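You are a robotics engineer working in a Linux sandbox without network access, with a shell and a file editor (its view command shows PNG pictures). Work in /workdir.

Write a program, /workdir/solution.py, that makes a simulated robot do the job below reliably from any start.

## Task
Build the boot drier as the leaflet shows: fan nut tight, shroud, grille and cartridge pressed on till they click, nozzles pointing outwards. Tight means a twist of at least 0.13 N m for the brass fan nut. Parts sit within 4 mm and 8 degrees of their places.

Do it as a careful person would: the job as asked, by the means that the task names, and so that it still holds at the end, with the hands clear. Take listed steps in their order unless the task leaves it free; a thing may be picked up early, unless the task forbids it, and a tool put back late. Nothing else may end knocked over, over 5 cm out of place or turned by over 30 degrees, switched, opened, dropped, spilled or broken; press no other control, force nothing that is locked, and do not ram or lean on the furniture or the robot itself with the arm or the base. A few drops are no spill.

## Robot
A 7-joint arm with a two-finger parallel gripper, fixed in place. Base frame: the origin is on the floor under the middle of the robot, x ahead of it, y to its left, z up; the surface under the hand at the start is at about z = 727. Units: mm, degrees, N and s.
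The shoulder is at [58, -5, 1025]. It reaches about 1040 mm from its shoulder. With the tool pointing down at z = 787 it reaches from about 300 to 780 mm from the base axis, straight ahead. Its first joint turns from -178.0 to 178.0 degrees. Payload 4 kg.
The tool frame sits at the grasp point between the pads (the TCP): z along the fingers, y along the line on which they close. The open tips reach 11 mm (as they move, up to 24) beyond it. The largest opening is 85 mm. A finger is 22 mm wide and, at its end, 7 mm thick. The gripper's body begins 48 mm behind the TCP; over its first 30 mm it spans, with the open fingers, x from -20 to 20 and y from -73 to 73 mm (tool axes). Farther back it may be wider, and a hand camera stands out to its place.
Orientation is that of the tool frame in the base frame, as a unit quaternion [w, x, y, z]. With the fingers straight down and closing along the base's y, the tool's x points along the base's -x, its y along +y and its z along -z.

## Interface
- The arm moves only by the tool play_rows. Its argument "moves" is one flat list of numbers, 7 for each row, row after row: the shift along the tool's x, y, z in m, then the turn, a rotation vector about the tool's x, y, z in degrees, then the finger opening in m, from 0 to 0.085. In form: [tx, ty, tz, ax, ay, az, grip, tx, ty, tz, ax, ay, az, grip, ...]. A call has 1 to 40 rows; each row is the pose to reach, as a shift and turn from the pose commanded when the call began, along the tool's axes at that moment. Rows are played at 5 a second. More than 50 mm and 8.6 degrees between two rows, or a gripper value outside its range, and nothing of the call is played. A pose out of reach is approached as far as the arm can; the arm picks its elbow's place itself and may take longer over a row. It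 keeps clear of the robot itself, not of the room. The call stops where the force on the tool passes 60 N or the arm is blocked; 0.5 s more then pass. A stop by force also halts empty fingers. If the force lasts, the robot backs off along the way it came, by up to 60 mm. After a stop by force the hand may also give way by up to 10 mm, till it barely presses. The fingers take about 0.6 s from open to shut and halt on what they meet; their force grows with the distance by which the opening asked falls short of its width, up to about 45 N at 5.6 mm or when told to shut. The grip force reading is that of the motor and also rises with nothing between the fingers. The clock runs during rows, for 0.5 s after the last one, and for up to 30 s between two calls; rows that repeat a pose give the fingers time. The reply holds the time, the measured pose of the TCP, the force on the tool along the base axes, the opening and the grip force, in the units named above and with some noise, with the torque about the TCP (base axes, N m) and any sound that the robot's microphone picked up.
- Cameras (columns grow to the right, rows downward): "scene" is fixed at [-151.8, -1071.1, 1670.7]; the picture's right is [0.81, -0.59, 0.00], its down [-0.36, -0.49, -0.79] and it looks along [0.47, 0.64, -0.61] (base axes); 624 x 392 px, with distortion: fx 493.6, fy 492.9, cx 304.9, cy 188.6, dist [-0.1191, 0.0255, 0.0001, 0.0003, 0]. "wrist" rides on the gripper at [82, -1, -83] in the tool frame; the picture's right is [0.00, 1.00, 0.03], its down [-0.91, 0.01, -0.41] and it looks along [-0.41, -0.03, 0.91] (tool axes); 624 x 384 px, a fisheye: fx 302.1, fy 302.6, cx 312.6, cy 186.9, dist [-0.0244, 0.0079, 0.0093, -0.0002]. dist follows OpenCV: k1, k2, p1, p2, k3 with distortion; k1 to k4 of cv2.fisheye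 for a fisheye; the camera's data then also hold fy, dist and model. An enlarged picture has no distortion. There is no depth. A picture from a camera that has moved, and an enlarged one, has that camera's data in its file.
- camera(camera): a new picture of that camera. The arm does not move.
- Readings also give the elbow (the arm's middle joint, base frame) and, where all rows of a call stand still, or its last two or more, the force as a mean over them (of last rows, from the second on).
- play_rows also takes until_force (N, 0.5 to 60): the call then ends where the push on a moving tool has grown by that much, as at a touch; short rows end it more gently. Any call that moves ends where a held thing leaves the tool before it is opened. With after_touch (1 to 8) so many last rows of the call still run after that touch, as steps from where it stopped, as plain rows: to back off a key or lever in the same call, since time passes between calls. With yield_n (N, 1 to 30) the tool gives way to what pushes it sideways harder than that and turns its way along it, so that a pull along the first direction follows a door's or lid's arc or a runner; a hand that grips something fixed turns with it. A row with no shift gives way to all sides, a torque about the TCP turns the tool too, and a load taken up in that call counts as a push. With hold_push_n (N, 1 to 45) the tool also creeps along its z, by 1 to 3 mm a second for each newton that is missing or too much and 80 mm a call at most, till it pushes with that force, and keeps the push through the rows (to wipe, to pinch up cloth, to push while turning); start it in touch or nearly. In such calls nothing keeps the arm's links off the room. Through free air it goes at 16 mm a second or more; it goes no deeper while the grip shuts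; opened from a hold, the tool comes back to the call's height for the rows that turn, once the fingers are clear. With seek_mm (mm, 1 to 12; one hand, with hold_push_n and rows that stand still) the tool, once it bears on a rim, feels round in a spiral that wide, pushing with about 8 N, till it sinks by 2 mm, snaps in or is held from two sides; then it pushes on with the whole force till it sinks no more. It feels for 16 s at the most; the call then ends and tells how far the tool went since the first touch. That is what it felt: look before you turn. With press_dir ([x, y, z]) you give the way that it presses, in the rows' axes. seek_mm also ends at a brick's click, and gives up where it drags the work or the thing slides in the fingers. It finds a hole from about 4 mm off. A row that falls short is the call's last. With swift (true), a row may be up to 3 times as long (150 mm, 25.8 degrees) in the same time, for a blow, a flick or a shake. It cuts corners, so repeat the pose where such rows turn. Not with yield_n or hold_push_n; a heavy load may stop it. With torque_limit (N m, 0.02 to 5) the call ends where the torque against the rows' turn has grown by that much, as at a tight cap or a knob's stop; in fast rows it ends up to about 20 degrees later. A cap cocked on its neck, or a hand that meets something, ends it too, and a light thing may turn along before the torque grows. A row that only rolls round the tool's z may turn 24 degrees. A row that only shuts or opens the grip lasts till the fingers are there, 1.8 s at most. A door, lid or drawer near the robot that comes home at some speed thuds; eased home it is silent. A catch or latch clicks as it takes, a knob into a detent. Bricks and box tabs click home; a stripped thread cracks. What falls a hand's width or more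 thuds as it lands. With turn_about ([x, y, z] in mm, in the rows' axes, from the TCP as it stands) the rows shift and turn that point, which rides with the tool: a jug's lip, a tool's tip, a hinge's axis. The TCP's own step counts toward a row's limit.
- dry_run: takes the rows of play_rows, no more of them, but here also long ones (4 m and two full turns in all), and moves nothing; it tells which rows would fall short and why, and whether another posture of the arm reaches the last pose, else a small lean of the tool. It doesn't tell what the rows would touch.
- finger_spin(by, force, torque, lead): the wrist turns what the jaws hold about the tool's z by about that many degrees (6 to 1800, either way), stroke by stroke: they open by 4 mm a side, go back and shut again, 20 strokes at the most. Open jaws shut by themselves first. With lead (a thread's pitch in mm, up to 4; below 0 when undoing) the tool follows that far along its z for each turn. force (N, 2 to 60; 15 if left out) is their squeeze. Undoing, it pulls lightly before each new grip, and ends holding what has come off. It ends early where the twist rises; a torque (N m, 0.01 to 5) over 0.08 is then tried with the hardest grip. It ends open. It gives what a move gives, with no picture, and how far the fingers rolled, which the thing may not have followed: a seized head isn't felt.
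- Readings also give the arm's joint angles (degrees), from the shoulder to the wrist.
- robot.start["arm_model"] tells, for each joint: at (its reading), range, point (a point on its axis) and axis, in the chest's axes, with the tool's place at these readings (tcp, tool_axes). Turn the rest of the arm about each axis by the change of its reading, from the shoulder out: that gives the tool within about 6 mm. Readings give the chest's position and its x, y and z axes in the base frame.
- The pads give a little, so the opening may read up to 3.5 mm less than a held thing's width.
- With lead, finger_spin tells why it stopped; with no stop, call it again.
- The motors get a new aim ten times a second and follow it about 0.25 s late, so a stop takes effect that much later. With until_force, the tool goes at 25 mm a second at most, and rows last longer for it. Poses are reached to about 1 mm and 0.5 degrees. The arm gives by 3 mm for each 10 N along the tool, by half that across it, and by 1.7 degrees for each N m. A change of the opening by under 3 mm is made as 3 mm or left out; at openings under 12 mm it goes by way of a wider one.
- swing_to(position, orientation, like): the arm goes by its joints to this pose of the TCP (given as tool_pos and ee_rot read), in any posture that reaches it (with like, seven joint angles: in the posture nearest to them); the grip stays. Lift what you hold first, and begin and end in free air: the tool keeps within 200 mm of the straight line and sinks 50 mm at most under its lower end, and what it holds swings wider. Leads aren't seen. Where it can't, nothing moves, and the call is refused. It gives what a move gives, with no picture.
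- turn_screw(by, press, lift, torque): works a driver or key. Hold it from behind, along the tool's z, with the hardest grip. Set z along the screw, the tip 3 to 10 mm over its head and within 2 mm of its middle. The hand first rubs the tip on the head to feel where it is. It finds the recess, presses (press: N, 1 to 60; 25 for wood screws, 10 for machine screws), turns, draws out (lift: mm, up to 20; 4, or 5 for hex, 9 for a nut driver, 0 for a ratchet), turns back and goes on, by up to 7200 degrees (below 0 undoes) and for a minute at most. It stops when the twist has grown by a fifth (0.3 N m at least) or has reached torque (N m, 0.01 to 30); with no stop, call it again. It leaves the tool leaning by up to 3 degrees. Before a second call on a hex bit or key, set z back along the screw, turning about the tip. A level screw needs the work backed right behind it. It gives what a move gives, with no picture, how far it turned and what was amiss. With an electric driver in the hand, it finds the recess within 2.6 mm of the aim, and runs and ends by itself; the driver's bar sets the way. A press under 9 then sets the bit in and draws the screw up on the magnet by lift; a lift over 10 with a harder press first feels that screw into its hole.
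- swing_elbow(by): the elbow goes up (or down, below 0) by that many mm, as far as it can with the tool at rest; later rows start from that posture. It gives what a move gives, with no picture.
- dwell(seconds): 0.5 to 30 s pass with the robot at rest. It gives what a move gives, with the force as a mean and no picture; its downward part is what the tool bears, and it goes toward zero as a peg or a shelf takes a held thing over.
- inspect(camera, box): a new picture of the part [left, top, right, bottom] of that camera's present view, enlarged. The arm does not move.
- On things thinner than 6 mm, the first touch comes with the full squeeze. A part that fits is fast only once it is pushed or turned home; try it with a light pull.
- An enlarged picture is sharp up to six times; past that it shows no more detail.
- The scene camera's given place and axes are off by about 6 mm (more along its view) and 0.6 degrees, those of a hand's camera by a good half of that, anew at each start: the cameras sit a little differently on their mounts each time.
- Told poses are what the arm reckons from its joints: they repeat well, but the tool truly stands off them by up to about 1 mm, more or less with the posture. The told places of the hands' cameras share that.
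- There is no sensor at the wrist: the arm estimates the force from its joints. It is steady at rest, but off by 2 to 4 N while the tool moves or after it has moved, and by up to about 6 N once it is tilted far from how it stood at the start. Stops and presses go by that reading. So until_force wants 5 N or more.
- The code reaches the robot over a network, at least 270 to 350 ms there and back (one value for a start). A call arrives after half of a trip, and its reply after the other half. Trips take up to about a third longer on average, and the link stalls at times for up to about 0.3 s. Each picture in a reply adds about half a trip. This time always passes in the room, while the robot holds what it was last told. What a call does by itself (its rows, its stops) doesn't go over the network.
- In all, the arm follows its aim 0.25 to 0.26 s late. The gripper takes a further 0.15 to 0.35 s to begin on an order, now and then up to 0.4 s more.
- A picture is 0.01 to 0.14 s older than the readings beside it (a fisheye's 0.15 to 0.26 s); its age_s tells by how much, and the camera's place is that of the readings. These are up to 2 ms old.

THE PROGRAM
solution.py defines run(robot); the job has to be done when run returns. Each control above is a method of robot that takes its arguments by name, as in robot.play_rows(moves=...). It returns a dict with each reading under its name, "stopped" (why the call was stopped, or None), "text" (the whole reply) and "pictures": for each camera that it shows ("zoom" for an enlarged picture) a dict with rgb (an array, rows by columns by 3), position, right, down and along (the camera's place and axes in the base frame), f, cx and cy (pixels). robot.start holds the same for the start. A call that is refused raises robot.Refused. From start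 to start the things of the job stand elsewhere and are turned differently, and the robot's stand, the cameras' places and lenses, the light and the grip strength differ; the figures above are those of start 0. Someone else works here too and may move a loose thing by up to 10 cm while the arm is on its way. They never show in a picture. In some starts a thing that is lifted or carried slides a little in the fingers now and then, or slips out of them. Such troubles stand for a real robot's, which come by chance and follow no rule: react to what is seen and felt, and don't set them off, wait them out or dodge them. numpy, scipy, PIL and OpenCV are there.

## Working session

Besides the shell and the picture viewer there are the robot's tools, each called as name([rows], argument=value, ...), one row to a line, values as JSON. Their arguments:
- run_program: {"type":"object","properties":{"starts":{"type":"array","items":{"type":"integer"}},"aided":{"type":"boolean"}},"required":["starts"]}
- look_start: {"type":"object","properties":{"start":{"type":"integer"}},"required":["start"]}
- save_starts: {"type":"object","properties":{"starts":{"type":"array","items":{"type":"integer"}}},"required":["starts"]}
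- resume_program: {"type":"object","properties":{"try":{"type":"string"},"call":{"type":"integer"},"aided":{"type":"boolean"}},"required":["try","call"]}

Start 0 reads:
clock: 0.0
tool_pos: [450.5, 91.3, 1108.9]
ee_rot: [0.0, -0.001, 1.0, -0.001]
wrist_force: [0.0, 0.1, -0.1]
ft_torque: [0.0, 0.02, -0.02]
opening: 85.3
finger_force: 0.0
joint angles: [-26.2, 19.8, -56.9, 80.0, 16.5, 89.0, 150.7]
elbow: [179.9, -68.0, 1421.9]
chest position: [-0.2, -0.1, 1024.7]
chest axes: [[1.0, -0.0003, 0.0], [0.0003, 1.0, 0.0], [0.0, 0.0, 1.0]]
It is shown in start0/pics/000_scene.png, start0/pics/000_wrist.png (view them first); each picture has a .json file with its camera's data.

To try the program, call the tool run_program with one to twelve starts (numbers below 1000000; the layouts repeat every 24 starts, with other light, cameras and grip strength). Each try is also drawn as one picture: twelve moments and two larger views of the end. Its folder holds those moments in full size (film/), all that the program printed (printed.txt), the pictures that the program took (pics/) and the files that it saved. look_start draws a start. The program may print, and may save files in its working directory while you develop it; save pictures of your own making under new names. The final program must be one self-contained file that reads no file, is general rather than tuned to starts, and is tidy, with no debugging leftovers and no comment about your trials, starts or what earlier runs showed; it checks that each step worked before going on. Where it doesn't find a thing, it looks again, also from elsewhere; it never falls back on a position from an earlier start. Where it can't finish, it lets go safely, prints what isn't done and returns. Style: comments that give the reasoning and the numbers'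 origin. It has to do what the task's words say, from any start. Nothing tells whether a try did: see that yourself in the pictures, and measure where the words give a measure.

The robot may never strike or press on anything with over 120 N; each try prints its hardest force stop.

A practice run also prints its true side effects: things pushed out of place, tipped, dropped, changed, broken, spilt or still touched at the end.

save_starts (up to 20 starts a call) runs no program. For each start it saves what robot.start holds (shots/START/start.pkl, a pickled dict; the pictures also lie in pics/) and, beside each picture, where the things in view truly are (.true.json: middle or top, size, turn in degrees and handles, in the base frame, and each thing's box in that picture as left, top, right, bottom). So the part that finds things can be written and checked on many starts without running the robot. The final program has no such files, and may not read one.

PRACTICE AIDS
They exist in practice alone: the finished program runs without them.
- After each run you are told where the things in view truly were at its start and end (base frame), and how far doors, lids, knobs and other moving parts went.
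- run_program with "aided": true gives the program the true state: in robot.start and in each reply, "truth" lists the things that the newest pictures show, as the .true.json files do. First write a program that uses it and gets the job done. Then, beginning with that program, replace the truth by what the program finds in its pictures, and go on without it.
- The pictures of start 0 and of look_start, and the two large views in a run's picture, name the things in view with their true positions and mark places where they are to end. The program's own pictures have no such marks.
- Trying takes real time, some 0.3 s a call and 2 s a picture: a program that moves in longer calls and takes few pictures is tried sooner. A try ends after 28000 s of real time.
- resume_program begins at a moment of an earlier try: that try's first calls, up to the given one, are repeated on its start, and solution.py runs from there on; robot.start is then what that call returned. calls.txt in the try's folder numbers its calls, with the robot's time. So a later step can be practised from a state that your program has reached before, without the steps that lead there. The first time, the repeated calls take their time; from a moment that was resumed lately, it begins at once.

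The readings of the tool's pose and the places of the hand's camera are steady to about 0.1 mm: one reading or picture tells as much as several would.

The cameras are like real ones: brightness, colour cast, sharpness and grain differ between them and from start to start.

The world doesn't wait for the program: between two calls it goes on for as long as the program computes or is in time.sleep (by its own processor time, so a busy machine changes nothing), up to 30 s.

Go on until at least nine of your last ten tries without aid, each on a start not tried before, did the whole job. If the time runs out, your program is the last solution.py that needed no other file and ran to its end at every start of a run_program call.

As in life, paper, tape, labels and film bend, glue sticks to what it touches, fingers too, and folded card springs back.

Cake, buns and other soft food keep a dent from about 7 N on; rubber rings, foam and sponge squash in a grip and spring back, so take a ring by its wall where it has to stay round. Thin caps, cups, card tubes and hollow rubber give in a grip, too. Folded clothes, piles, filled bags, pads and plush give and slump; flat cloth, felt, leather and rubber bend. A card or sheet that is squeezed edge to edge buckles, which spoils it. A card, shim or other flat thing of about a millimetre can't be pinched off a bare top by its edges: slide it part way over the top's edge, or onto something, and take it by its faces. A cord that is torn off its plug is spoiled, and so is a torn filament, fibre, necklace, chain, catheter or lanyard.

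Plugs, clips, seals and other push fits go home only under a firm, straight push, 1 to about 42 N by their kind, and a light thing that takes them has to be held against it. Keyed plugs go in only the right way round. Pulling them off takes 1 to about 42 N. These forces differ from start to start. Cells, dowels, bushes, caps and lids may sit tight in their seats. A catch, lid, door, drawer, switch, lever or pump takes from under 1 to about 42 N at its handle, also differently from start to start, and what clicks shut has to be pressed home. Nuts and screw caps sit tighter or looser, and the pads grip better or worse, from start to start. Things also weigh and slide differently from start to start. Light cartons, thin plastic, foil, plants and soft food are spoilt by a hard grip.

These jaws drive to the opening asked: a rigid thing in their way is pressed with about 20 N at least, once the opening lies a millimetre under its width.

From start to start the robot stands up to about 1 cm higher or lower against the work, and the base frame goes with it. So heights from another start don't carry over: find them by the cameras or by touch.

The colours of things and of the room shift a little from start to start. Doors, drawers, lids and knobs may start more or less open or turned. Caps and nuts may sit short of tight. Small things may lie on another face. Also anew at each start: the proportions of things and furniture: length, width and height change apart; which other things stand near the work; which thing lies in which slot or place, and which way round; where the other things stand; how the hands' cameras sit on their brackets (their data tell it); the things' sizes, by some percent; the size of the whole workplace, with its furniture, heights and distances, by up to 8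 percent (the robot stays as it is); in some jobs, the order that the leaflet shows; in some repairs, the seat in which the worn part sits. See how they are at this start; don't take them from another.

```bash
cd /workdir; ls -laR . | head -50; cat start0/pics/*.json; nproc; free -g; python3 -c "import cv2, scipy, numpy; print(cv2.__version__, scipy.__version__, numpy.__version__)"
```

```text
.:
total 16
drwxr-xr-x  4 agent agent 4096 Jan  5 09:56 .
drwxr-xr-x 22 root  root  4096 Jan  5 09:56 ..
drwxr-xr-x  2 agent agent 4096 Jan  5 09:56 pics
drwxr-xr-x  3 agent agent 4096 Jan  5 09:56 start0

./pics:
total 8
drwxr-xr-x 2 agent agent 4096 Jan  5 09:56 .
drwxr-xr-x 4 agent agent 4096 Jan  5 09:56 ..

./start0:
total 12
drwxr-xr-x 3 agent agent 4096 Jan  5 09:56 .
drwxr-xr-x 4 agent agent 4096 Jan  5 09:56 ..
drwxr-xr-x 2 agent agent 4096 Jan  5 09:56 pics

./start0/pics:
total 772
drwxr-xr-x 2 agent agent   4096 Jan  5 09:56 .
drwxr-xr-x 3 agent agent   4096 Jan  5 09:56 ..
-rw-r--r-- 1 agent agent    276 Jan  1  1970 000_scene.json
-rw-r--r-- 1 agent agent 414063 Jan  1  1970 000_scene.png
-rw-r--r-- 1 agent agent    274 Jan  1  1970 000_wrist.json
-rw-r--r-- 1 agent agent 355682 Jan  1  1970 000_wrist.png
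{"position": [-151.8, -1071.1, 1670.7], "right": [0.8088, -0.5881, 0.0], "down": [-0.3576, -0.4917, -0.7939], "along": [0.4669, 0.6421, -0.608], "f": 493.6, "cx": 304.9, "cy": 188.6, "fy": 492.9, "dist": [-0.1191, 0.0255, 0.0001, 0.0003, 0], "model": "radial", "age_s": 0.109}{"position": [369.3, 91.9, 1191.8], "right": [-0.0025, 0.9995, -0.0314], "down": [0.9103, 0.0152, 0.4136], "along": [0.4139, -0.0275, -0.9099], "f": 302.1, "cx": 312.6, "cy": 186.9, "fy": 302.6, "dist": [-0.0244, 0.0079, 0.0093, -0.0002], "model": "fisheye", "age_s": 0.242}2
               total        used        free      shared  buff/cache   available
Mem:               3           0           3           0           0           3
Swap:              0           0           0
4.12.0 1.16.1 2.3.5
```

View /workdir/start0/pics/000_scene.png

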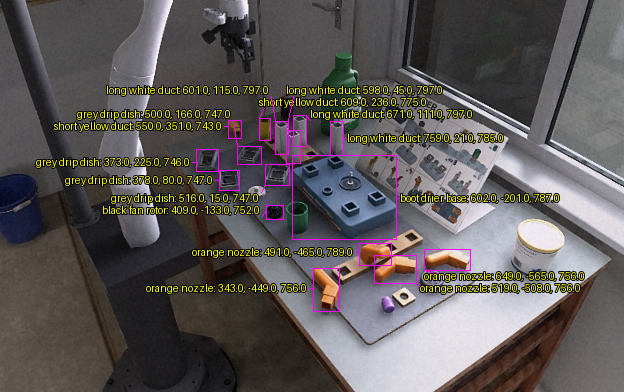

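View /workdir/start0/pics/000_wrist.png

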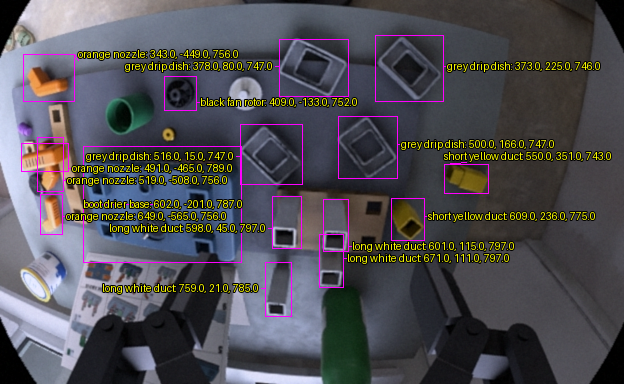

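save_starts(starts=[0,1,2,3,4,5,6,7,8,9,10,11])

```text
shots/0: start.pkl, pics/000_scene.true.json, pics/000_wrist.true.json
shots/1: start.pkl, pics/000_scene.true.json, pics/000_wrist.true.json
shots/2: start.pkl, pics/000_scene.true.json, pics/000_wrist.true.json
shots/3: start.pkl, pics/000_scene.true.json, pics/000_wrist.true.json
shots/4: start.pkl, pics/000_scene.true.json, pics/000_wrist.true.json
shots/5: start.pkl, pics/000_scene.true.json, pics/000_wrist.true.json
shots/6: start.pkl, pics/000_scene.true.json, pics/000_wrist.true.json
shots/7: start.pkl, pics/000_scene.true.json, pics/000_wrist.true.json
shots/8: start.pkl, pics/000_scene.true.json, pics/000_wrist.true.json
shots/9: start.pkl, pics/000_scene.true.json, pics/000_wrist.true.json
shots/10: start.pkl, pics/000_scene.true.json, pics/000_wrist.true.json
shots/11: start.pkl, pics/000_scene.true.json, pics/000_wrist.true.json
```

```bash
cd /workdir; ls -la shots/0 shots/0/pics; python3 -c "
import json,pickle
for n in ['scene','wrist']:
    d=json.load(open(f'shots/0/pics/000_{n}.true.json'))
    print(type(d))
    for t in (d if isinstance(d,list) else d.items()): print(t)
s=pickle.load(open('shots/0/start.pkl','rb'))
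for k,v in s.items():
    if k!='pictures': print(k,repr(v))
for k,v in s['pictures'].items():
    print(k,{a:(b if a!='rgb' else b.shape) for a,b in v.items()})
"
```

```text
shots/0:
total 1436
drwxr-xr-x  3 agent agent    4096 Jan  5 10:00 .
drwxr-xr-x 14 agent agent    4096 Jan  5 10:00 ..
drwxr-xr-x  2 agent agent    4096 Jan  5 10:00 pics
-rw-r--r--  1 agent agent 1455582 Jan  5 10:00 start.pkl

shots/0/pics:
total 764
drwxr-xr-x 2 agent agent   4096 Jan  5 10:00 .
drwxr-xr-x 3 agent agent   4096 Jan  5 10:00 ..
-rw-r--r-- 1 agent agent    276 Jan  1  1970 000_scene.json
-rw-r--r-- 1 agent agent 410535 Jan  1  1970 000_scene.png
-rw-r--r-- 1 agent agent   2821 Jan  1  1970 000_scene.true.json
-rw-r--r-- 1 agent agent    274 Jan  1  1970 000_wrist.json
-rw-r--r-- 1 agent agent 342238 Jan  1  1970 000_wrist.png
-rw-r--r-- 1 agent agent   2807 Jan  1  1970 000_wrist.true.json
<class 'dict'>
('time_s', 0.0)
('things', [{'name': 'boot drier base', 'centre': [602.0, -201.0, 787.0], 'size': [310.0, 170.0, 96.0], 'yaw': -95.0, 'tilt': 0, 'foot_top_z': [739.0, 835.0], 'box': [292, 155, 396, 239]}, {'name': 'grey drip dish', 'centre': [500.0, 166.0, 747.0], 'size': [84.0, 58.0, 16.0], 'yaw': -141.0, 'tilt': 0, 'foot_top_z': [739.0, 755.0], 'box': [237, 146, 261, 164]}, {'name': 'long white duct', 'centre': [759.0, 21.0, 785.0], 'size': [32.0, 32.0, 116.0], 'yaw': 178.0, 'tilt': 0, 'foot_top_z': [727.0, 843.0], 'box': [330, 121, 343, 155]}, {'name': 'short yellow duct', 'centre': [550.0, 351.0, 743.0], 'size': [32.0, 32.0, 72.0], 'yaw': 87.0, 'tilt': 90, 'foot_top_z': [727.0, 759.0], 'box': [228, 120, 241, 138]}, {'name': 'orange nozzle', 'centre': [649.0, -565.0, 756.0], 'size': [83.0, 34.0, 102.0], 'yaw': -159.0, 'tilt': 90, 'foot_top_z': [739.0, 773.0], 'box': [424, 249,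 470, 270]}, {'name': 'grey drip dish', 'centre': [516.0, 15.0, 747.0], 'size': [84.0, 58.0, 16.0], 'yaw': -136.0, 'tilt': 0, 'foot_top_z': [739.0, 755.0], 'box': [265, 164, 289, 185]}, {'name': 'long white duct', 'centre': [671.0, 111.0, 797.0], 'size': [32.0, 32.0, 116.0], 'yaw': 87.0, 'tilt': 0, 'foot_top_z': [739.0, 855.0], 'box': [293, 115, 306, 146]}, {'name': 'short yellow duct', 'centre': [609.0, 236.0, 775.0], 'size': [32.0, 32.0, 72.0], 'yaw': -38.0, 'tilt': 0, 'foot_top_z': [739.0, 811.0], 'box': [259, 118, 270, 140]}, {'name': 'orange nozzle', 'centre': [519.0, -508.0, 756.0], 'size': [83.0, 34.0, 102.0], 'yaw': -138.0, 'tilt': 90, 'foot_top_z': [739.0, 773.0], 'box': [374, 255, 416, 283]}, {'name': 'grey drip dish', 'centre': [373.0, 225.0, 746.0], 'size': [84.0, 58.0, 16.0], 'yaw': -131.0, 'tilt': 14, 'foot_top_z': [726.0, 766.0], 'box': [196, 149, 218, 171]}, {'name': 'long white duct', 'centre': [598.0, 45.0, 797.0], 'size': [32.0, 32.0, 116.0], 'yaw': 87.0, 'tilt': 0, 'foot_top_z': [739.0, 855.0], 'box': [286, 130, 300, 163]}, {'name': 'orange nozzle', 'centre': [491.0, -465.0, 789.0], 'size': [83.0, 34.0, 102.0], 'yaw': -93.0, 'tilt': 3, 'foot_top_z': [736.0, 843.0], 'box': [359, 243, 391, 265]}, {'name': 'grey drip dish', 'centre': [378.0, 80.0, 747.0], 'size': [84.0, 58.0, 16.0], 'yaw': 64.0, 'tilt': 0, 'foot_top_z': [739.0, 755.0], 'box': [219, 170, 239, 190]}, {'name': 'long white duct', 'centre': [601.0, 115.0, 797.0], 'size': [32.0, 32.0, 116.0], 'yaw': 87.0, 'tilt': 0, 'foot_top_z': [739.0, 855.0], 'box': [275, 121, 288, 154]}, {'name': 'orange nozzle', 'centre': [343.0, -449.0, 756.0], 'size': [83.0, 34.0, 102.0], 'yaw': 125.0, 'tilt': 90, 'foot_top_z': [739.0, 773.0], 'box': [313, 268, 339, 311]}, {'name': 'black fan rotor', 'centre': [409.0, -133.0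, 752.0], 'size': [48.0, 48.0, 26.0], 'yaw': -113.0, 'tilt': 0, 'foot_top_z': [739.0, 765.0], 'box': [266, 205, 283, 219]}])
<class 'dict'>
('time_s', 0.0)
('things', [{'name': 'boot drier base', 'centre': [602.0, -201.0, 787.0], 'size': [310.0, 170.0, 96.0], 'yaw': -95.0, 'tilt': 0, 'foot_top_z': [739.0, 835.0], 'box': [83, 146, 241, 262]}, {'name': 'grey drip dish', 'centre': [500.0, 166.0, 747.0], 'size': [84.0, 58.0, 16.0], 'yaw': -141.0, 'tilt': 0, 'foot_top_z': [739.0, 755.0], 'box': [338, 116, 397, 178]}, {'name': 'long white duct', 'centre': [759.0, 21.0, 785.0], 'size': [32.0, 32.0, 116.0], 'yaw': 178.0, 'tilt': 0, 'foot_top_z': [727.0, 843.0], 'box': [265, 262, 291, 316]}, {'name': 'short yellow duct', 'centre': [550.0, 351.0, 743.0], 'size': [32.0, 32.0, 72.0], 'yaw': 87.0, 'tilt': 90, 'foot_top_z': [727.0, 759.0], 'box': [444, 164, 488, 193]}, {'name': 'orange nozzle', 'centre': [649.0, -565.0, 756.0], 'size': [83.0, 34.0, 102.0], 'yaw': -159.0, 'tilt': 90, 'foot_top_z': [739.0, 773.0], 'box': [40, 194, 62, 234]}, {'name': 'grey drip dish', 'centre': [516.0, 15.0, 747.0], 'size': [84.0, 58.0, 16.0], 'yaw': -136.0, 'tilt': 0, 'foot_top_z': [739.0, 755.0], 'box': [240, 124, 302, 184]}, {'name': 'long white duct', 'centre': [671.0, 111.0, 797.0], 'size': [32.0, 32.0, 116.0], 'yaw': 87.0, 'tilt': 0, 'foot_top_z': [739.0, 855.0], 'box': [319, 234, 343, 287]}, {'name': 'short yellow duct', 'centre': [609.0, 236.0, 775.0], 'size': [32.0, 32.0, 72.0], 'yaw': -38.0, 'tilt': 0, 'foot_top_z': [739.0, 811.0], 'box': [391, 198, 424, 240]}, {'name': 'orange nozzle', 'centre': [519.0, -508.0, 756.0], 'size': [83.0, 34.0, 102.0], 'yaw': -138.0, 'tilt': 90, 'foot_top_z': [739.0, 773.0], 'box': [37, 137, 63, 191]}, {'name': 'grey drip dish', 'centre': [373.0, 225.0, 746.0], 'size':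 [84.0, 58.0, 16.0], 'yaw': -131.0, 'tilt': 14, 'foot_top_z': [726.0, 766.0], 'box': [375, 35, 443, 101]}, {'name': 'long white duct', 'centre': [598.0, 45.0, 797.0], 'size': [32.0, 32.0, 116.0], 'yaw': 87.0, 'tilt': 0, 'foot_top_z': [739.0, 855.0], 'box': [272, 196, 301, 248]}, {'name': 'orange nozzle', 'centre': [491.0, -465.0, 789.0], 'size': [83.0, 34.0, 102.0], 'yaw': -93.0, 'tilt': 3, 'foot_top_z': [736.0, 843.0], 'box': [21, 143, 68, 171]}, {'name': 'grey drip dish', 'centre': [378.0, 80.0, 747.0], 'size': [84.0, 58.0, 16.0], 'yaw': 64.0, 'tilt': 0, 'foot_top_z': [739.0, 755.0], 'box': [279, 39, 348, 96]}, {'name': 'long white duct', 'centre': [601.0, 115.0, 797.0], 'size': [32.0, 32.0, 116.0], 'yaw': 87.0, 'tilt': 0, 'foot_top_z': [739.0, 855.0], 'box': [323, 199, 348, 251]}, {'name': 'orange nozzle', 'centre': [343.0, -449.0, 756.0], 'size': [83.0, 34.0, 102.0], 'yaw': 125.0, 'tilt': 90, 'foot_top_z': [739.0, 773.0], 'box': [23, 54, 74, 101]}, {'name': 'black fan rotor', 'centre': [409.0, -133.0, 752.0], 'size': [48.0, 48.0, 26.0], 'yaw': -113.0, 'tilt': 0, 'foot_top_z': [739.0, 765.0], 'box': [164, 76, 196, 110]}])
stopped None
text 'clock: 0.0\ntool_pos: [450.5, 91.3, 1108.9]\nee_rot: [0.0, -0.001, 1.0, -0.001]\nwrist_force: [0.0, 0.1, -0.1]\nft_torque: [0.0, 0.02, -0.02]\nopening: 85.3\nfinger_force: 0.0\njoint angles: [-26.2, 19.8, -56.9, 80.0, 16.5, 89.0, 150.7]\nelbow: [179.9, -68.0, 1421.9]\nchest position: [-0.2, -0.1, 1024.7]\nchest axes: [[1.0, -0.0003, 0.0], [0.0003, 1.0, 0.0], [0.0, 0.0, 1.0]]'
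clock 0.0
tool_pos [450.5, 91.3, 1108.9]
ee_rot [0.0, -0.001, 1.0, -0.001]
wrist_force [0.0, 0.1, -0.1]
ft_torque [0.0, 0.02, -0.02]
opening 85.3
finger_force 0.0
joint angles [-26.2, 19.8, -56.9, 80.0, 16.5, 89.0, 150.7]
elbow [179.9, -68.0, 1421.9]
chest position [-0.2, -0.1, 1024.7]
chest axes [[1.0, -0.0003, 0.0], [0.0003, 1.0, 0.0], [0.0, 0.0, 1.0]]
arm_model {'at': [-26.16, 19.82, -56.87, 79.96, 16.55, 88.99, 150.66], 'range': [[-175.0, 175.0], [-126.0, 126.0], [-175.0, 175.0], [2.0, 145.0], [-175.0, 175.0], [-117.0, 117.0], [-175.0, 175.0]], 'point': [[60.0, 0.0, -128.4], [57.6, -4.8, 0.0], [118.8, -42.0, 197.9], [179.9, -68.1, 397.7], [358.4, 39.6, 395.6], [450.6, 91.7, 393.7], [450.5, 91.7, 226.2]], 'axis': [[0.0, 0.0, 1.0], [0.4409, 0.8976, 0.0], [-0.3043, 0.1494, -0.9408], [-0.4663, 0.8379, 0.2839], [-0.871, -0.4909, 0.0184], [-0.491, 0.8711, -0.0009], [0.0003, 0.0011, 1.0]], 'slides': [False, False, False, False, False, False, False], 'tcp': [450.5, 91.5, 84.2], 'tool_axes': [[-1.0, -0.0012, 0.0003], [-0.0012, 1.0, -0.0011], [-0.0003, -0.0011, -1.0]]}
scene {'position': array([ -151.8, -1071.1,  1670.7]), 'right': array([ 0.8088, -0.5881,  0.    ]), 'down': array([-0.3576, -0.4917, -0.7939]), 'along': array([ 0.4669,  0.6421, -0.608 ]), 'f': 493.6, 'cx': 304.9, 'cy': 188.6, 'fy': 492.9, 'dist': array([-1.191e-01,  2.550e-02,  1.000e-04,  3.000e-04,  0.000e+00]), 'model': 'radial', 'age_s': 0.109, 'rgb': (392, 624, 3)}
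wrist {'position': array([ 369.3,   91.9, 1191.8]), 'right': array([-0.0025,  0.9995, -0.0314]), 'down': array([0.9103, 0.0152, 0.4136]), 'along': array([ 0.4139, -0.0275, -0.9099]), 'f': 302.1, 'cx': 312.6, 'cy': 186.9, 'fy': 302.6, 'dist': array([-0.0244,  0.0079,  0.0093, -0.0002]), 'model': 'fisheye', 'age_s': 0.242, 'rgb': (384, 624, 3)}
```

save_starts(starts=[12,13,14,15,16,17,18,19,20,21,22,23])

```text
shots/12: start.pkl, pics/000_scene.true.json, pics/000_wrist.true.json
shots/13: start.pkl, pics/000_scene.true.json, pics/000_wrist.true.json
shots/14: start.pkl, pics/000_scene.true.json, pics/000_wrist.true.json
shots/15: start.pkl, pics/000_scene.true.json, pics/000_wrist.true.json
shots/16: start.pkl, pics/000_scene.true.json, pics/000_wrist.true.json
shots/17: start.pkl, pics/000_scene.true.json, pics/000_wrist.true.json
shots/18: start.pkl, pics/000_scene.true.json, pics/000_wrist.true.json
shots/19: start.pkl, pics/000_scene.true.json, pics/000_wrist.true.json
shots/20: start.pkl, pics/000_scene.true.json, pics/000_wrist.true.json
shots/21: start.pkl, pics/000_scene.true.json, pics/000_wrist.true.json
shots/22: start.pkl, pics/000_scene.true.json, pics/000_wrist.true.json
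shots/23: start.pkl, pics/000_scene.true.json, pics/000_wrist.true.json
```

```bash
cd /workdir; mkdir -p v; python3 -c "
from PIL import Image
for cam in ['scene','wrist']:
  for k in range(0,24,6):
    W=Image.new('RGB',(624*3,392*2))
    for i in range(6):
        W.paste(Image.open(f'shots/{k+i}/pics/000_{cam}.png'),(624*(i%3),392*(i//3)))
    W.save(f'v/{cam}_{k}.png')
im=Image.open('shots/0/pics/000_scene.png').crop((170,80,600,360)).resize((430*4,280*4),Image.LANCZOS); im.save('v/a.png')
"
```

```text
(no output)
```

View /workdir/v/a.png

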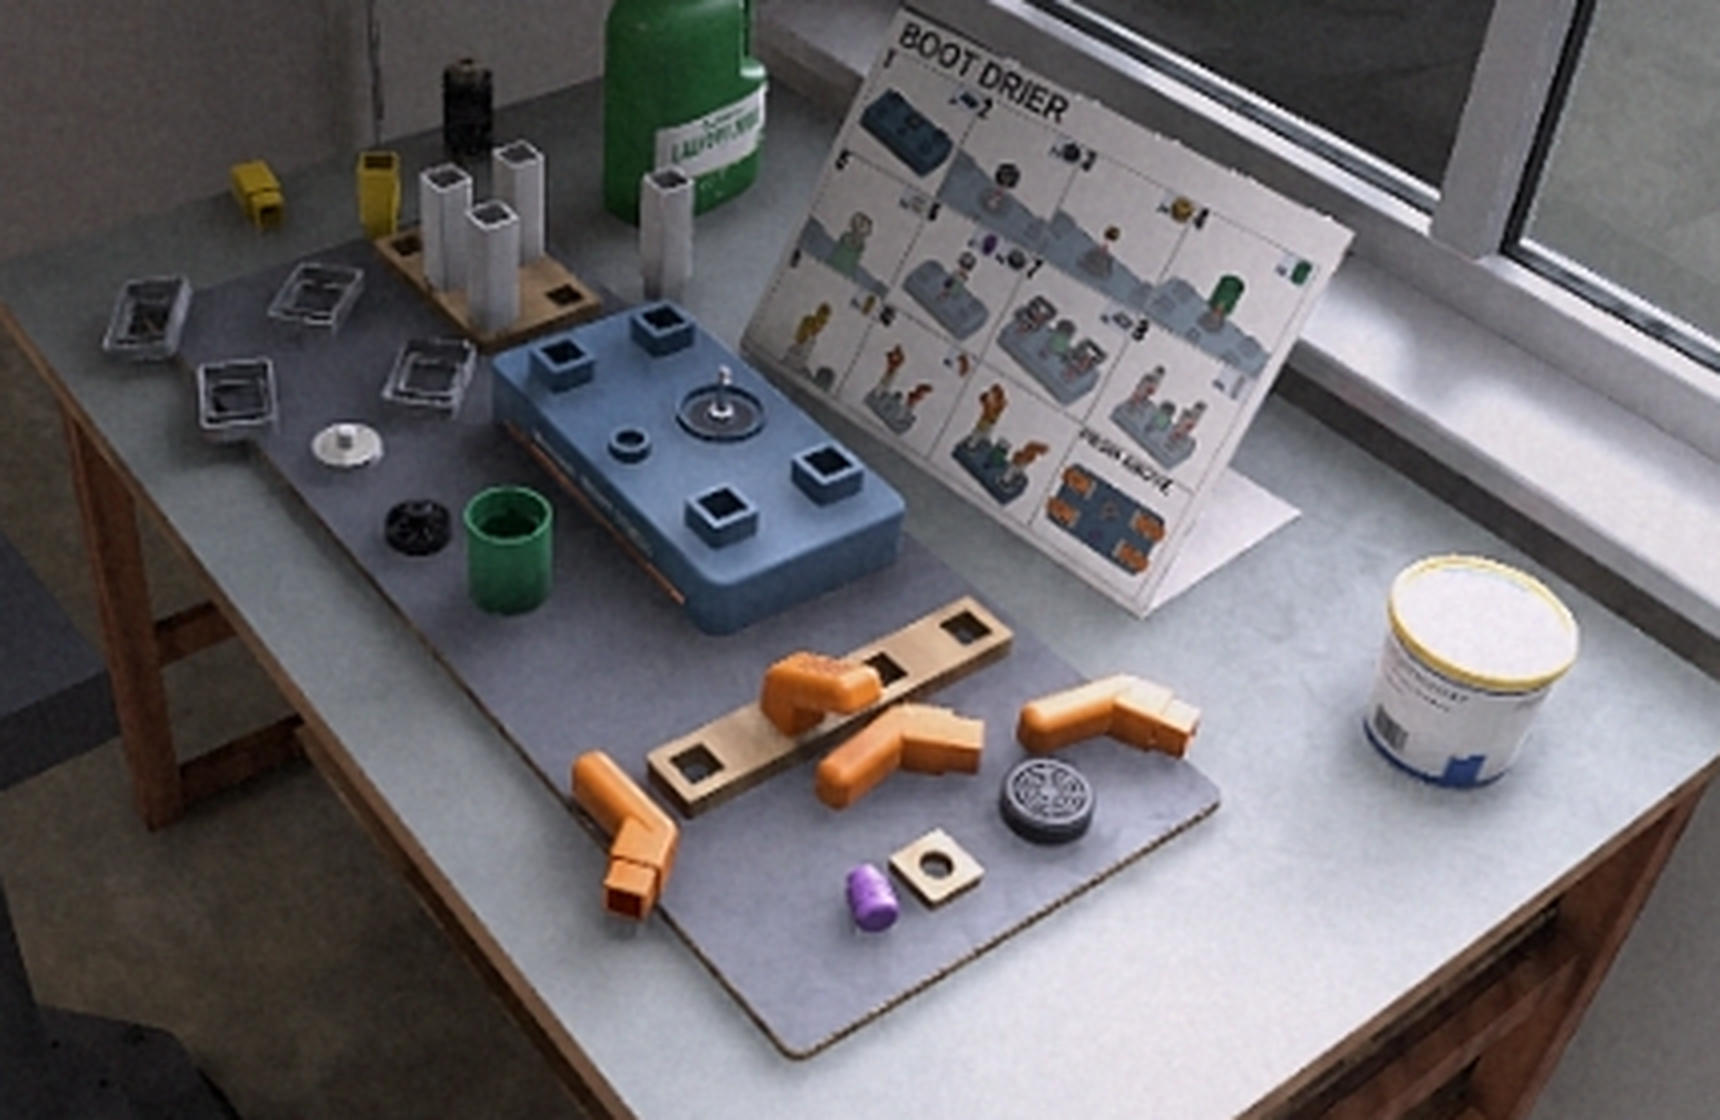

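View /workdir/v/scene_0.png

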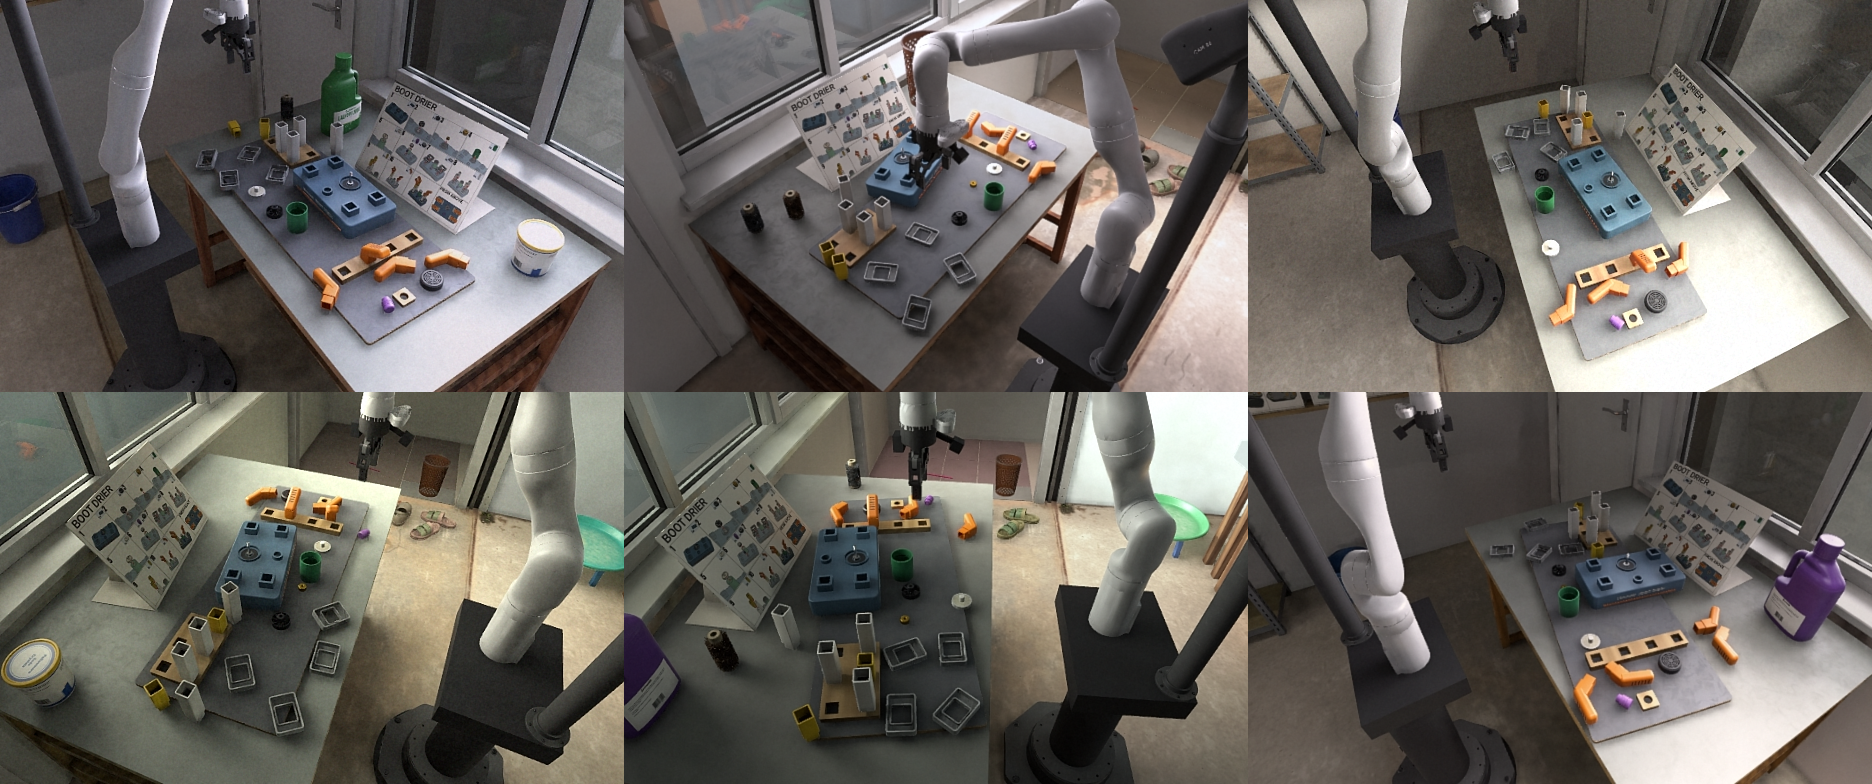

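View /workdir/v/scene_6.png

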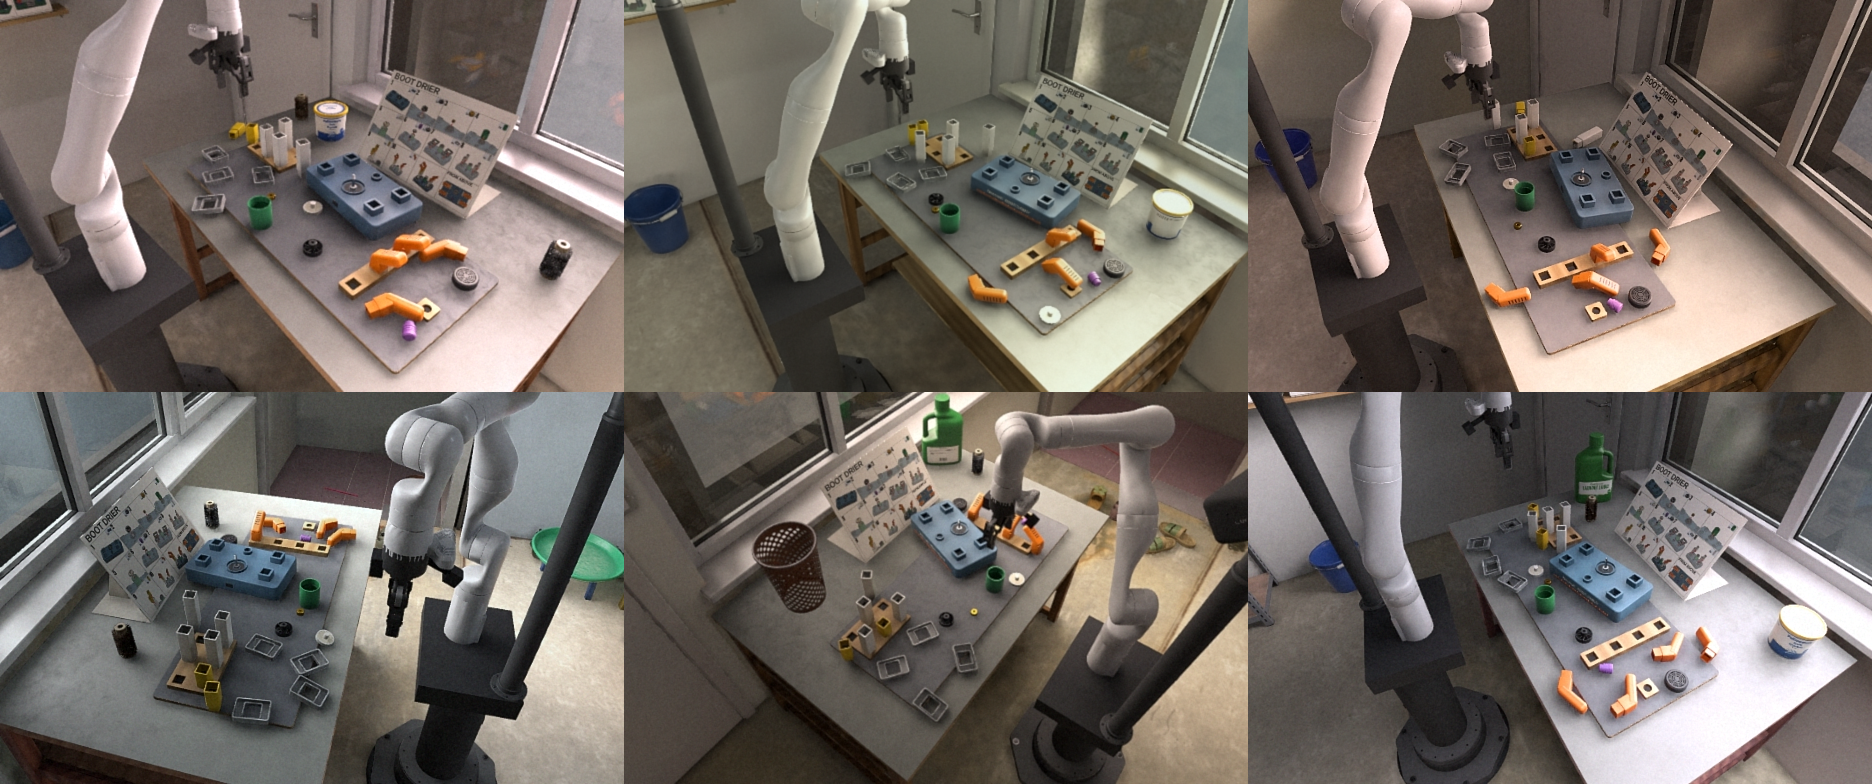

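View /workdir/v/scene_12.png

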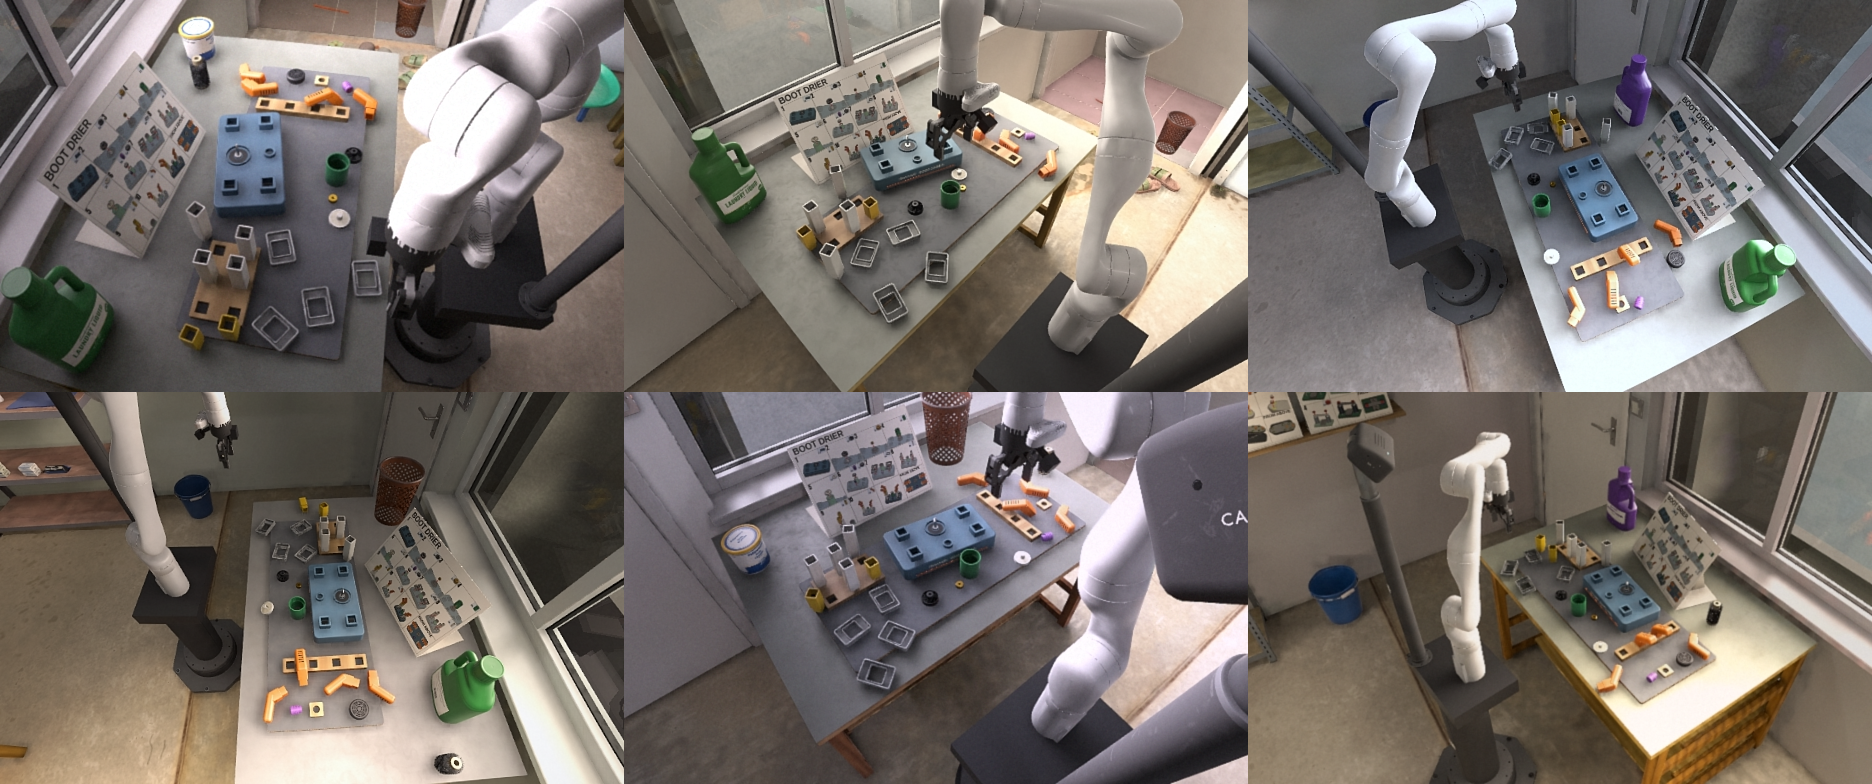

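View /workdir/v/scene_18.png

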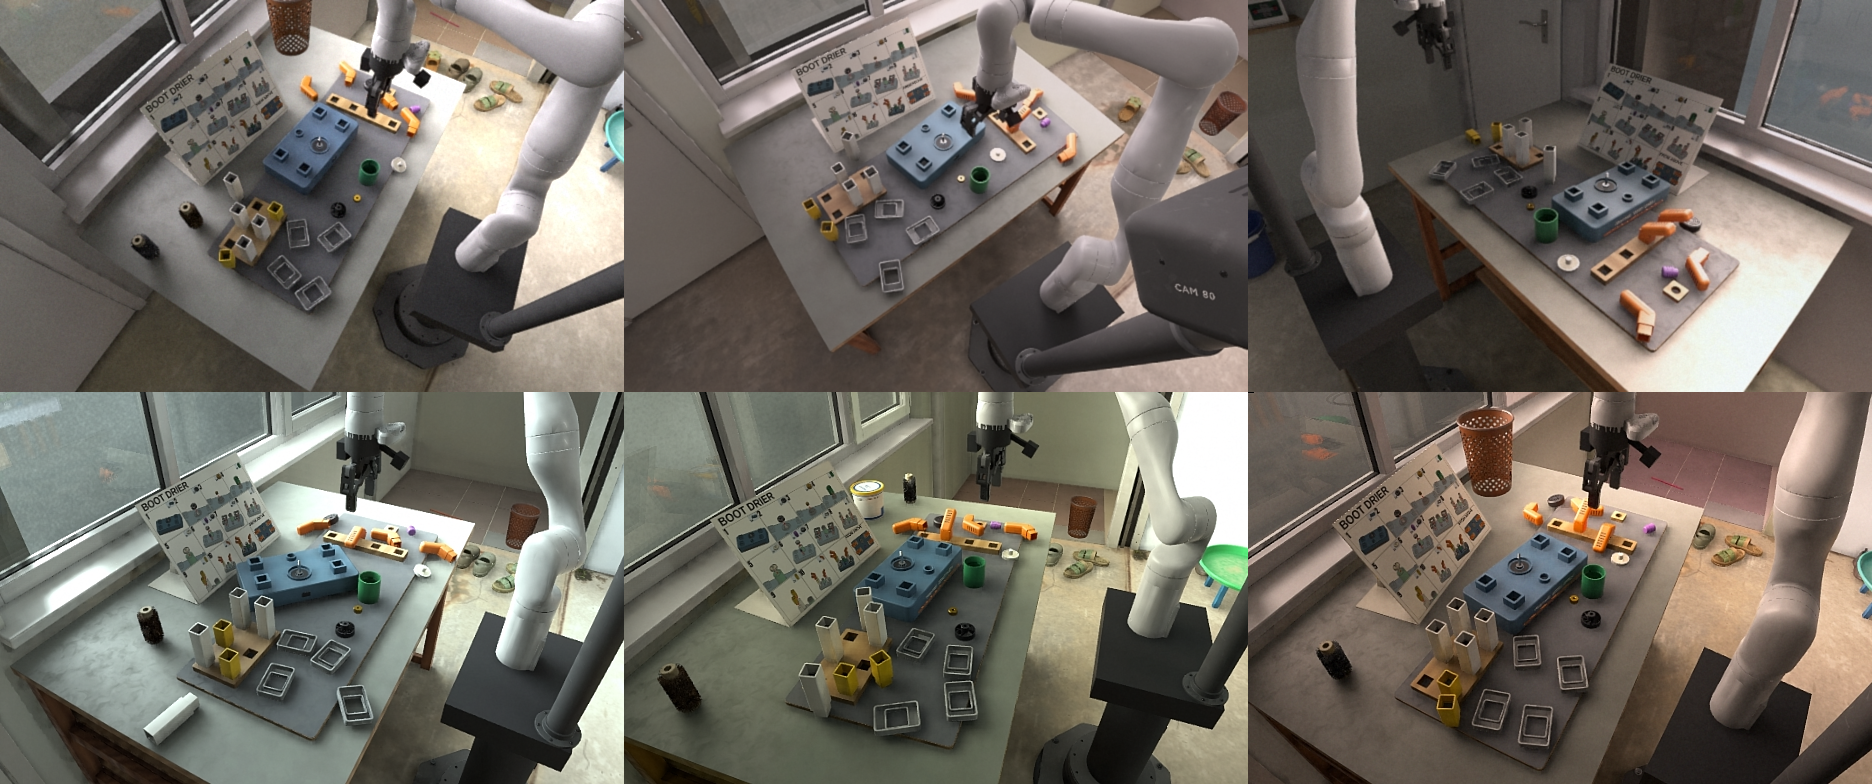

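```bash
cd /workdir; python3 -c "
import json,pickle,collections
D=collections.defaultdict(list)
for s in range(24):
    seen=set()
    for n in ['scene','wrist']:
        for t in json.load(open(f'shots/{s}/pics/000_{n}.true.json'))['things']:
            k=(t['name'],tuple(t.get('centre',[])))
            if k in seen: continue
            seen.add(k); D[t['name']].append((s,t))
for n,l in D.items():
    print(n,len(l),collections.Counter(tuple(t['size']) for s,t in l))
    import numpy as np
    c=np.array([t['centre'] for s,t in l]); print('  ',c.min(0),c.max(0), 'r',np.hypot(c[:,0],c[:,1]).min(),np.hypot(c[:,0],c[:,1]).max())
    print('  ',sorted(collections.Counter(t['tilt'] for s,t in l).items()))
for s,t in D['boot drier base']:
    st=pickle.load(open(f'shots/{s}/start.pkl','rb'))
    w=st['pictures']['wrist']
    print(s,t['centre'],t['yaw'],t['foot_top_z'][0],st['tool_pos'],[round(j) for j in st['joint angles']],st['chest position'][2], w['f'],w['rgb'].shape[:2])
"
```

```text
boot drier base 24 Counter({(310.0, 170.0, 96.0): 24})
   [ 602. -219.  780.] [751.  42. 800.] r 622.7238553323616 763.0373516414514
   [(0, 18), (1, 4), (3, 1), (5, 1)]
grey drip dish 96 Counter({(84.0, 58.0, 16.0): 96})
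   [320.  15. 728.] [661. 456. 760.] r 351.0056979594491 752.1761761715137
   [(0, 75), (8, 4), (9, 3), (10, 3), (11, 5), (12, 4), (13, 1), (14, 1)]
long white duct 96 Counter({(32.0, 32.0, 116.0): 96})
   [519.  -2. 752.] [866. 531. 810.] r 587.3550885112004 922.9891657002264
   [(0, 94), (90, 2)]
short yellow duct 48 Counter({(32.0, 32.0, 72.0): 48})
   [523.  79. 742.] [803. 473. 788.] r 574.5546101111712 875.1645559550501
   [(0, 43), (90, 5)]
orange nozzle 96 Counter({(83.0, 34.0, 102.0): 96})
   [ 342. -565.  746.] [ 886. -187.  802.] r 435.1149273467873 939.6621733367796
   [(1, 1), (3, 22), (4, 1), (47, 1), (48, 1), (50, 2), (51, 2), (58, 1), (65, 1), (66, 1), (80, 2), (81, 1), (82, 1), (86, 2), (87, 4), (90, 47), (96, 2), (97, 1), (98, 1), (99, 1), (105, 1)]
black fan rotor 24 Counter({(48.0, 48.0, 26.0): 24})
   [ 397. -246.  745.] [590. 185. 765.] r 426.82197694120674 590.3736105213376
   [(0, 24)]
0 [602.0, -201.0, 787.0] -95.0 739.0 [450.5, 91.3, 1108.9] [-26, 20, -57, 80, 16, 89, 151] 1024.7 302.1 (384, 624)
1 [750.0, -33.0, 795.0] -75.0 737.0 [490.6, 153.5, 1010.7] [-8, 28, -43, 84, 19, 75, 143] 1024.8 306.0 (384, 624)
2 [636.0, -144.0, 780.0] -82.0 732.0 [436.9, 139.8, 1089.1] [-20, 21, -59, 83, 18, 86, 142] 1024.9 316.9 (384, 624)
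3 [715.0, 0.0, 780.0] -73.0 732.0 [497.9, -216.9, 994.2] [-5, 29, 35, 82, -17, 74, -139] 1024.8 321.5 (384, 624)
4 [732.0, -102.0, 794.0] 103.0 746.0 [531.7, -112.1, 1022.1] [10, 28, 38, 79, -17, 79, -152] 1024.6 269.5 (384, 624)
5 [723.0, -62.0, 787.0] -14.0 737.0 [310.7, 319.9, 1094.9] [51, 13, -1, 83, 0, 84, 128] 1024.8 322.5 (384, 624)
6 [647.0, -202.0, 786.0] 77.0 738.0 [454.6, 65.6, 1046.4] [-37, 28, -72, 90, 27, 82, 144] 1024.8 315.1 (384, 624)
7 [747.0, -69.0, 784.0] -75.0 736.0 [434.2, 151.5, 1050.5] [-20, 24, -61, 89, 21, 80, 137] 1024.9 297.9 (384, 624)
8 [724.0, -28.0, 796.0] 77.0 742.0 [458.6, 128.4, 1043.7] [-18, 24, -52, 87, 19, 79, 144] 1024.6 296.2 (384, 624)
9 [725.0, -98.0, 783.0] -6.0 732.0 [253.4, 371.4, 1091.0] [60, 15, -3, 81, 1, 84, 117] 1024.8 305.4 (384, 624)
10 [690.0, -126.0, 797.0] 159.0 746.0 [446.6, 11.0, 1050.1] [126, -41, 82, 95, 41, 92, 135] 1024.7 316.1 (384, 624)
11 [626.0, -39.0, 786.0] -72.0 738.0 [418.6, 191.0, 1105.5] [6, 15, -30, 80, 7, 87, 145] 1024.7 312.5 (384, 624)
12 [658.0, -88.0, 800.0] -77.0 752.0 [325.3, 324.6, 1084.8] [47, 15, -5, 82, 1, 83, 128] 1024.8 287.8 (384, 624)
13 [751.0, -135.0, 792.0] -109.0 744.0 [460.2, -14.7, 1062.6] [125, -44, 80, 91, 44, 97, 137] 1024.8 319.5 (384, 624)
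14 [644.0, -219.0, 798.0] -94.0 750.0 [488.5, 93.0, 1028.4] [-27, 32, -65, 85, 29, 81, 141] 1025.0 277.8 (384, 624)
15 [669.0, -86.0, 793.0] -86.0 745.0 [281.1, 364.0, 1063.0] [58, 16, 0, 84, 0, 80, 122] 1024.8 280.4 (384, 624)
16 [648.0, -135.0, 790.0] -100.0 742.0 [429.3, -163.8, 1099.9] [0, 13, 31, 83, -7, 86, -149] 1024.9 297.5 (384, 624)
17 [687.0, -78.0, 799.0] -101.0 751.0 [386.6, 248.9, 1077.3] [22, 15, -20, 84, 5, 82, 138] 1024.8 305.1 (384, 624)
18 [634.0, -127.0, 797.0] 81.0 749.0 [446.6, -109.2, 1091.2] [-2, 12, 18, 85, -4, 84, -160] 1024.6 311.9 (384, 624)
19 [650.0, 29.0, 792.0] 106.0 744.0 [459.8, -6.1, 1032.9] [-45, 26, -66, 92, 24, 78, 156] 1024.8 313.0 (384, 624)
20 [672.0, -196.0, 794.0] -3.0 744.0 [416.3, 195.1, 1117.0] [7, 15, -29, 78, 7, 89, 144] 1024.8 312.1 (384, 624)
21 [653.0, 21.0, 796.0] 49.0 748.0 [457.4, 49.3, 1066.6] [-36, 23, -63, 87, 20, 82, 152] 1024.9 311.1 (384, 624)
22 [667.0, 42.0, 790.0] -94.0 742.0 [472.3, 1.4, 1027.5] [128, -45, 85, 94, 45, 91, 135] 1024.8 296.4 (384, 624)
23 [619.0, -68.0, 799.0] -95.0 751.0 [447.4, -103.7, 1067.2] [1, 13, 21, 89, -5, 80, -160] 1024.8 311.6 (384, 624)
```

look_start(start=5)

```text
clock: 0.0
tool_pos: [310.7, 319.9, 1094.9]
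ee_rot: [0.0, -0.001, 1.0, 0.0]
wrist_force: [0.1, -0.2, 0.1]
ft_torque: [0.01, 0.01, 0.0]
opening: 85.1
finger_force: 0.0
joint angles: [51.1, 12.9, -0.8, 82.6, 0.2, 84.5, 128.2]
elbow: [123.1, 69.9, 1435.1]
chest position: [-0.1, 0.1, 1024.8]
chest axes: [[1.0, 0.0002, 0.0], [-0.0002, 1.0, 0.0], [0.0, 0.0, 1.0]]
pictures: runs/003_start5/pics/000_scene.png, runs/003_start5/pics/000_wrist.png
```

View /workdir/runs/003_start5/pics/000_scene.png

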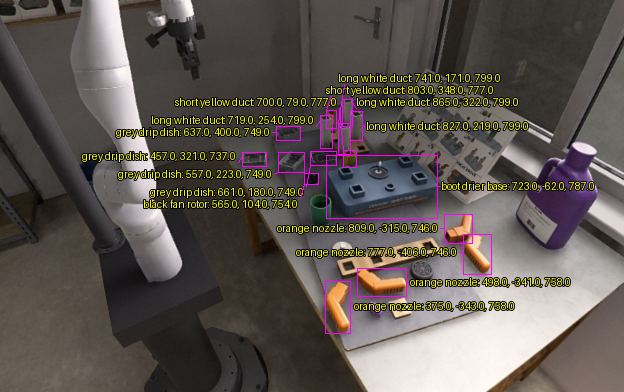

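```bash
cd /workdir; cat > solution.py <<'EOF'
import numpy as np, time, os, sys
from scipy.spatial.transform import Rotation as Rot
def run(robot):
    print(os.cpu_count(), os.getcwd(), sys.version, [a for a in dir(robot) if not a.startswith('_')])
    print(robot.start.get('truth'))
    for box in ([350,75,455,141],[410,95,515,161],[350,130,455,196],[400,165,505,236],[290,145,400,240],[360,250,480,325],[230,175,320,235]):
        t=time.time()
        r=robot.inspect(camera='scene',box=box)
        print(time.time()-t, r['text'])
        print({k:{a:(b if a!='rgb' else b.shape) for a,b in v.items()} for k,v in r['pictures'].items()})
        for t in r.get('truth') or []: print('   ',t)
EOF
```

```text
(no output)
```

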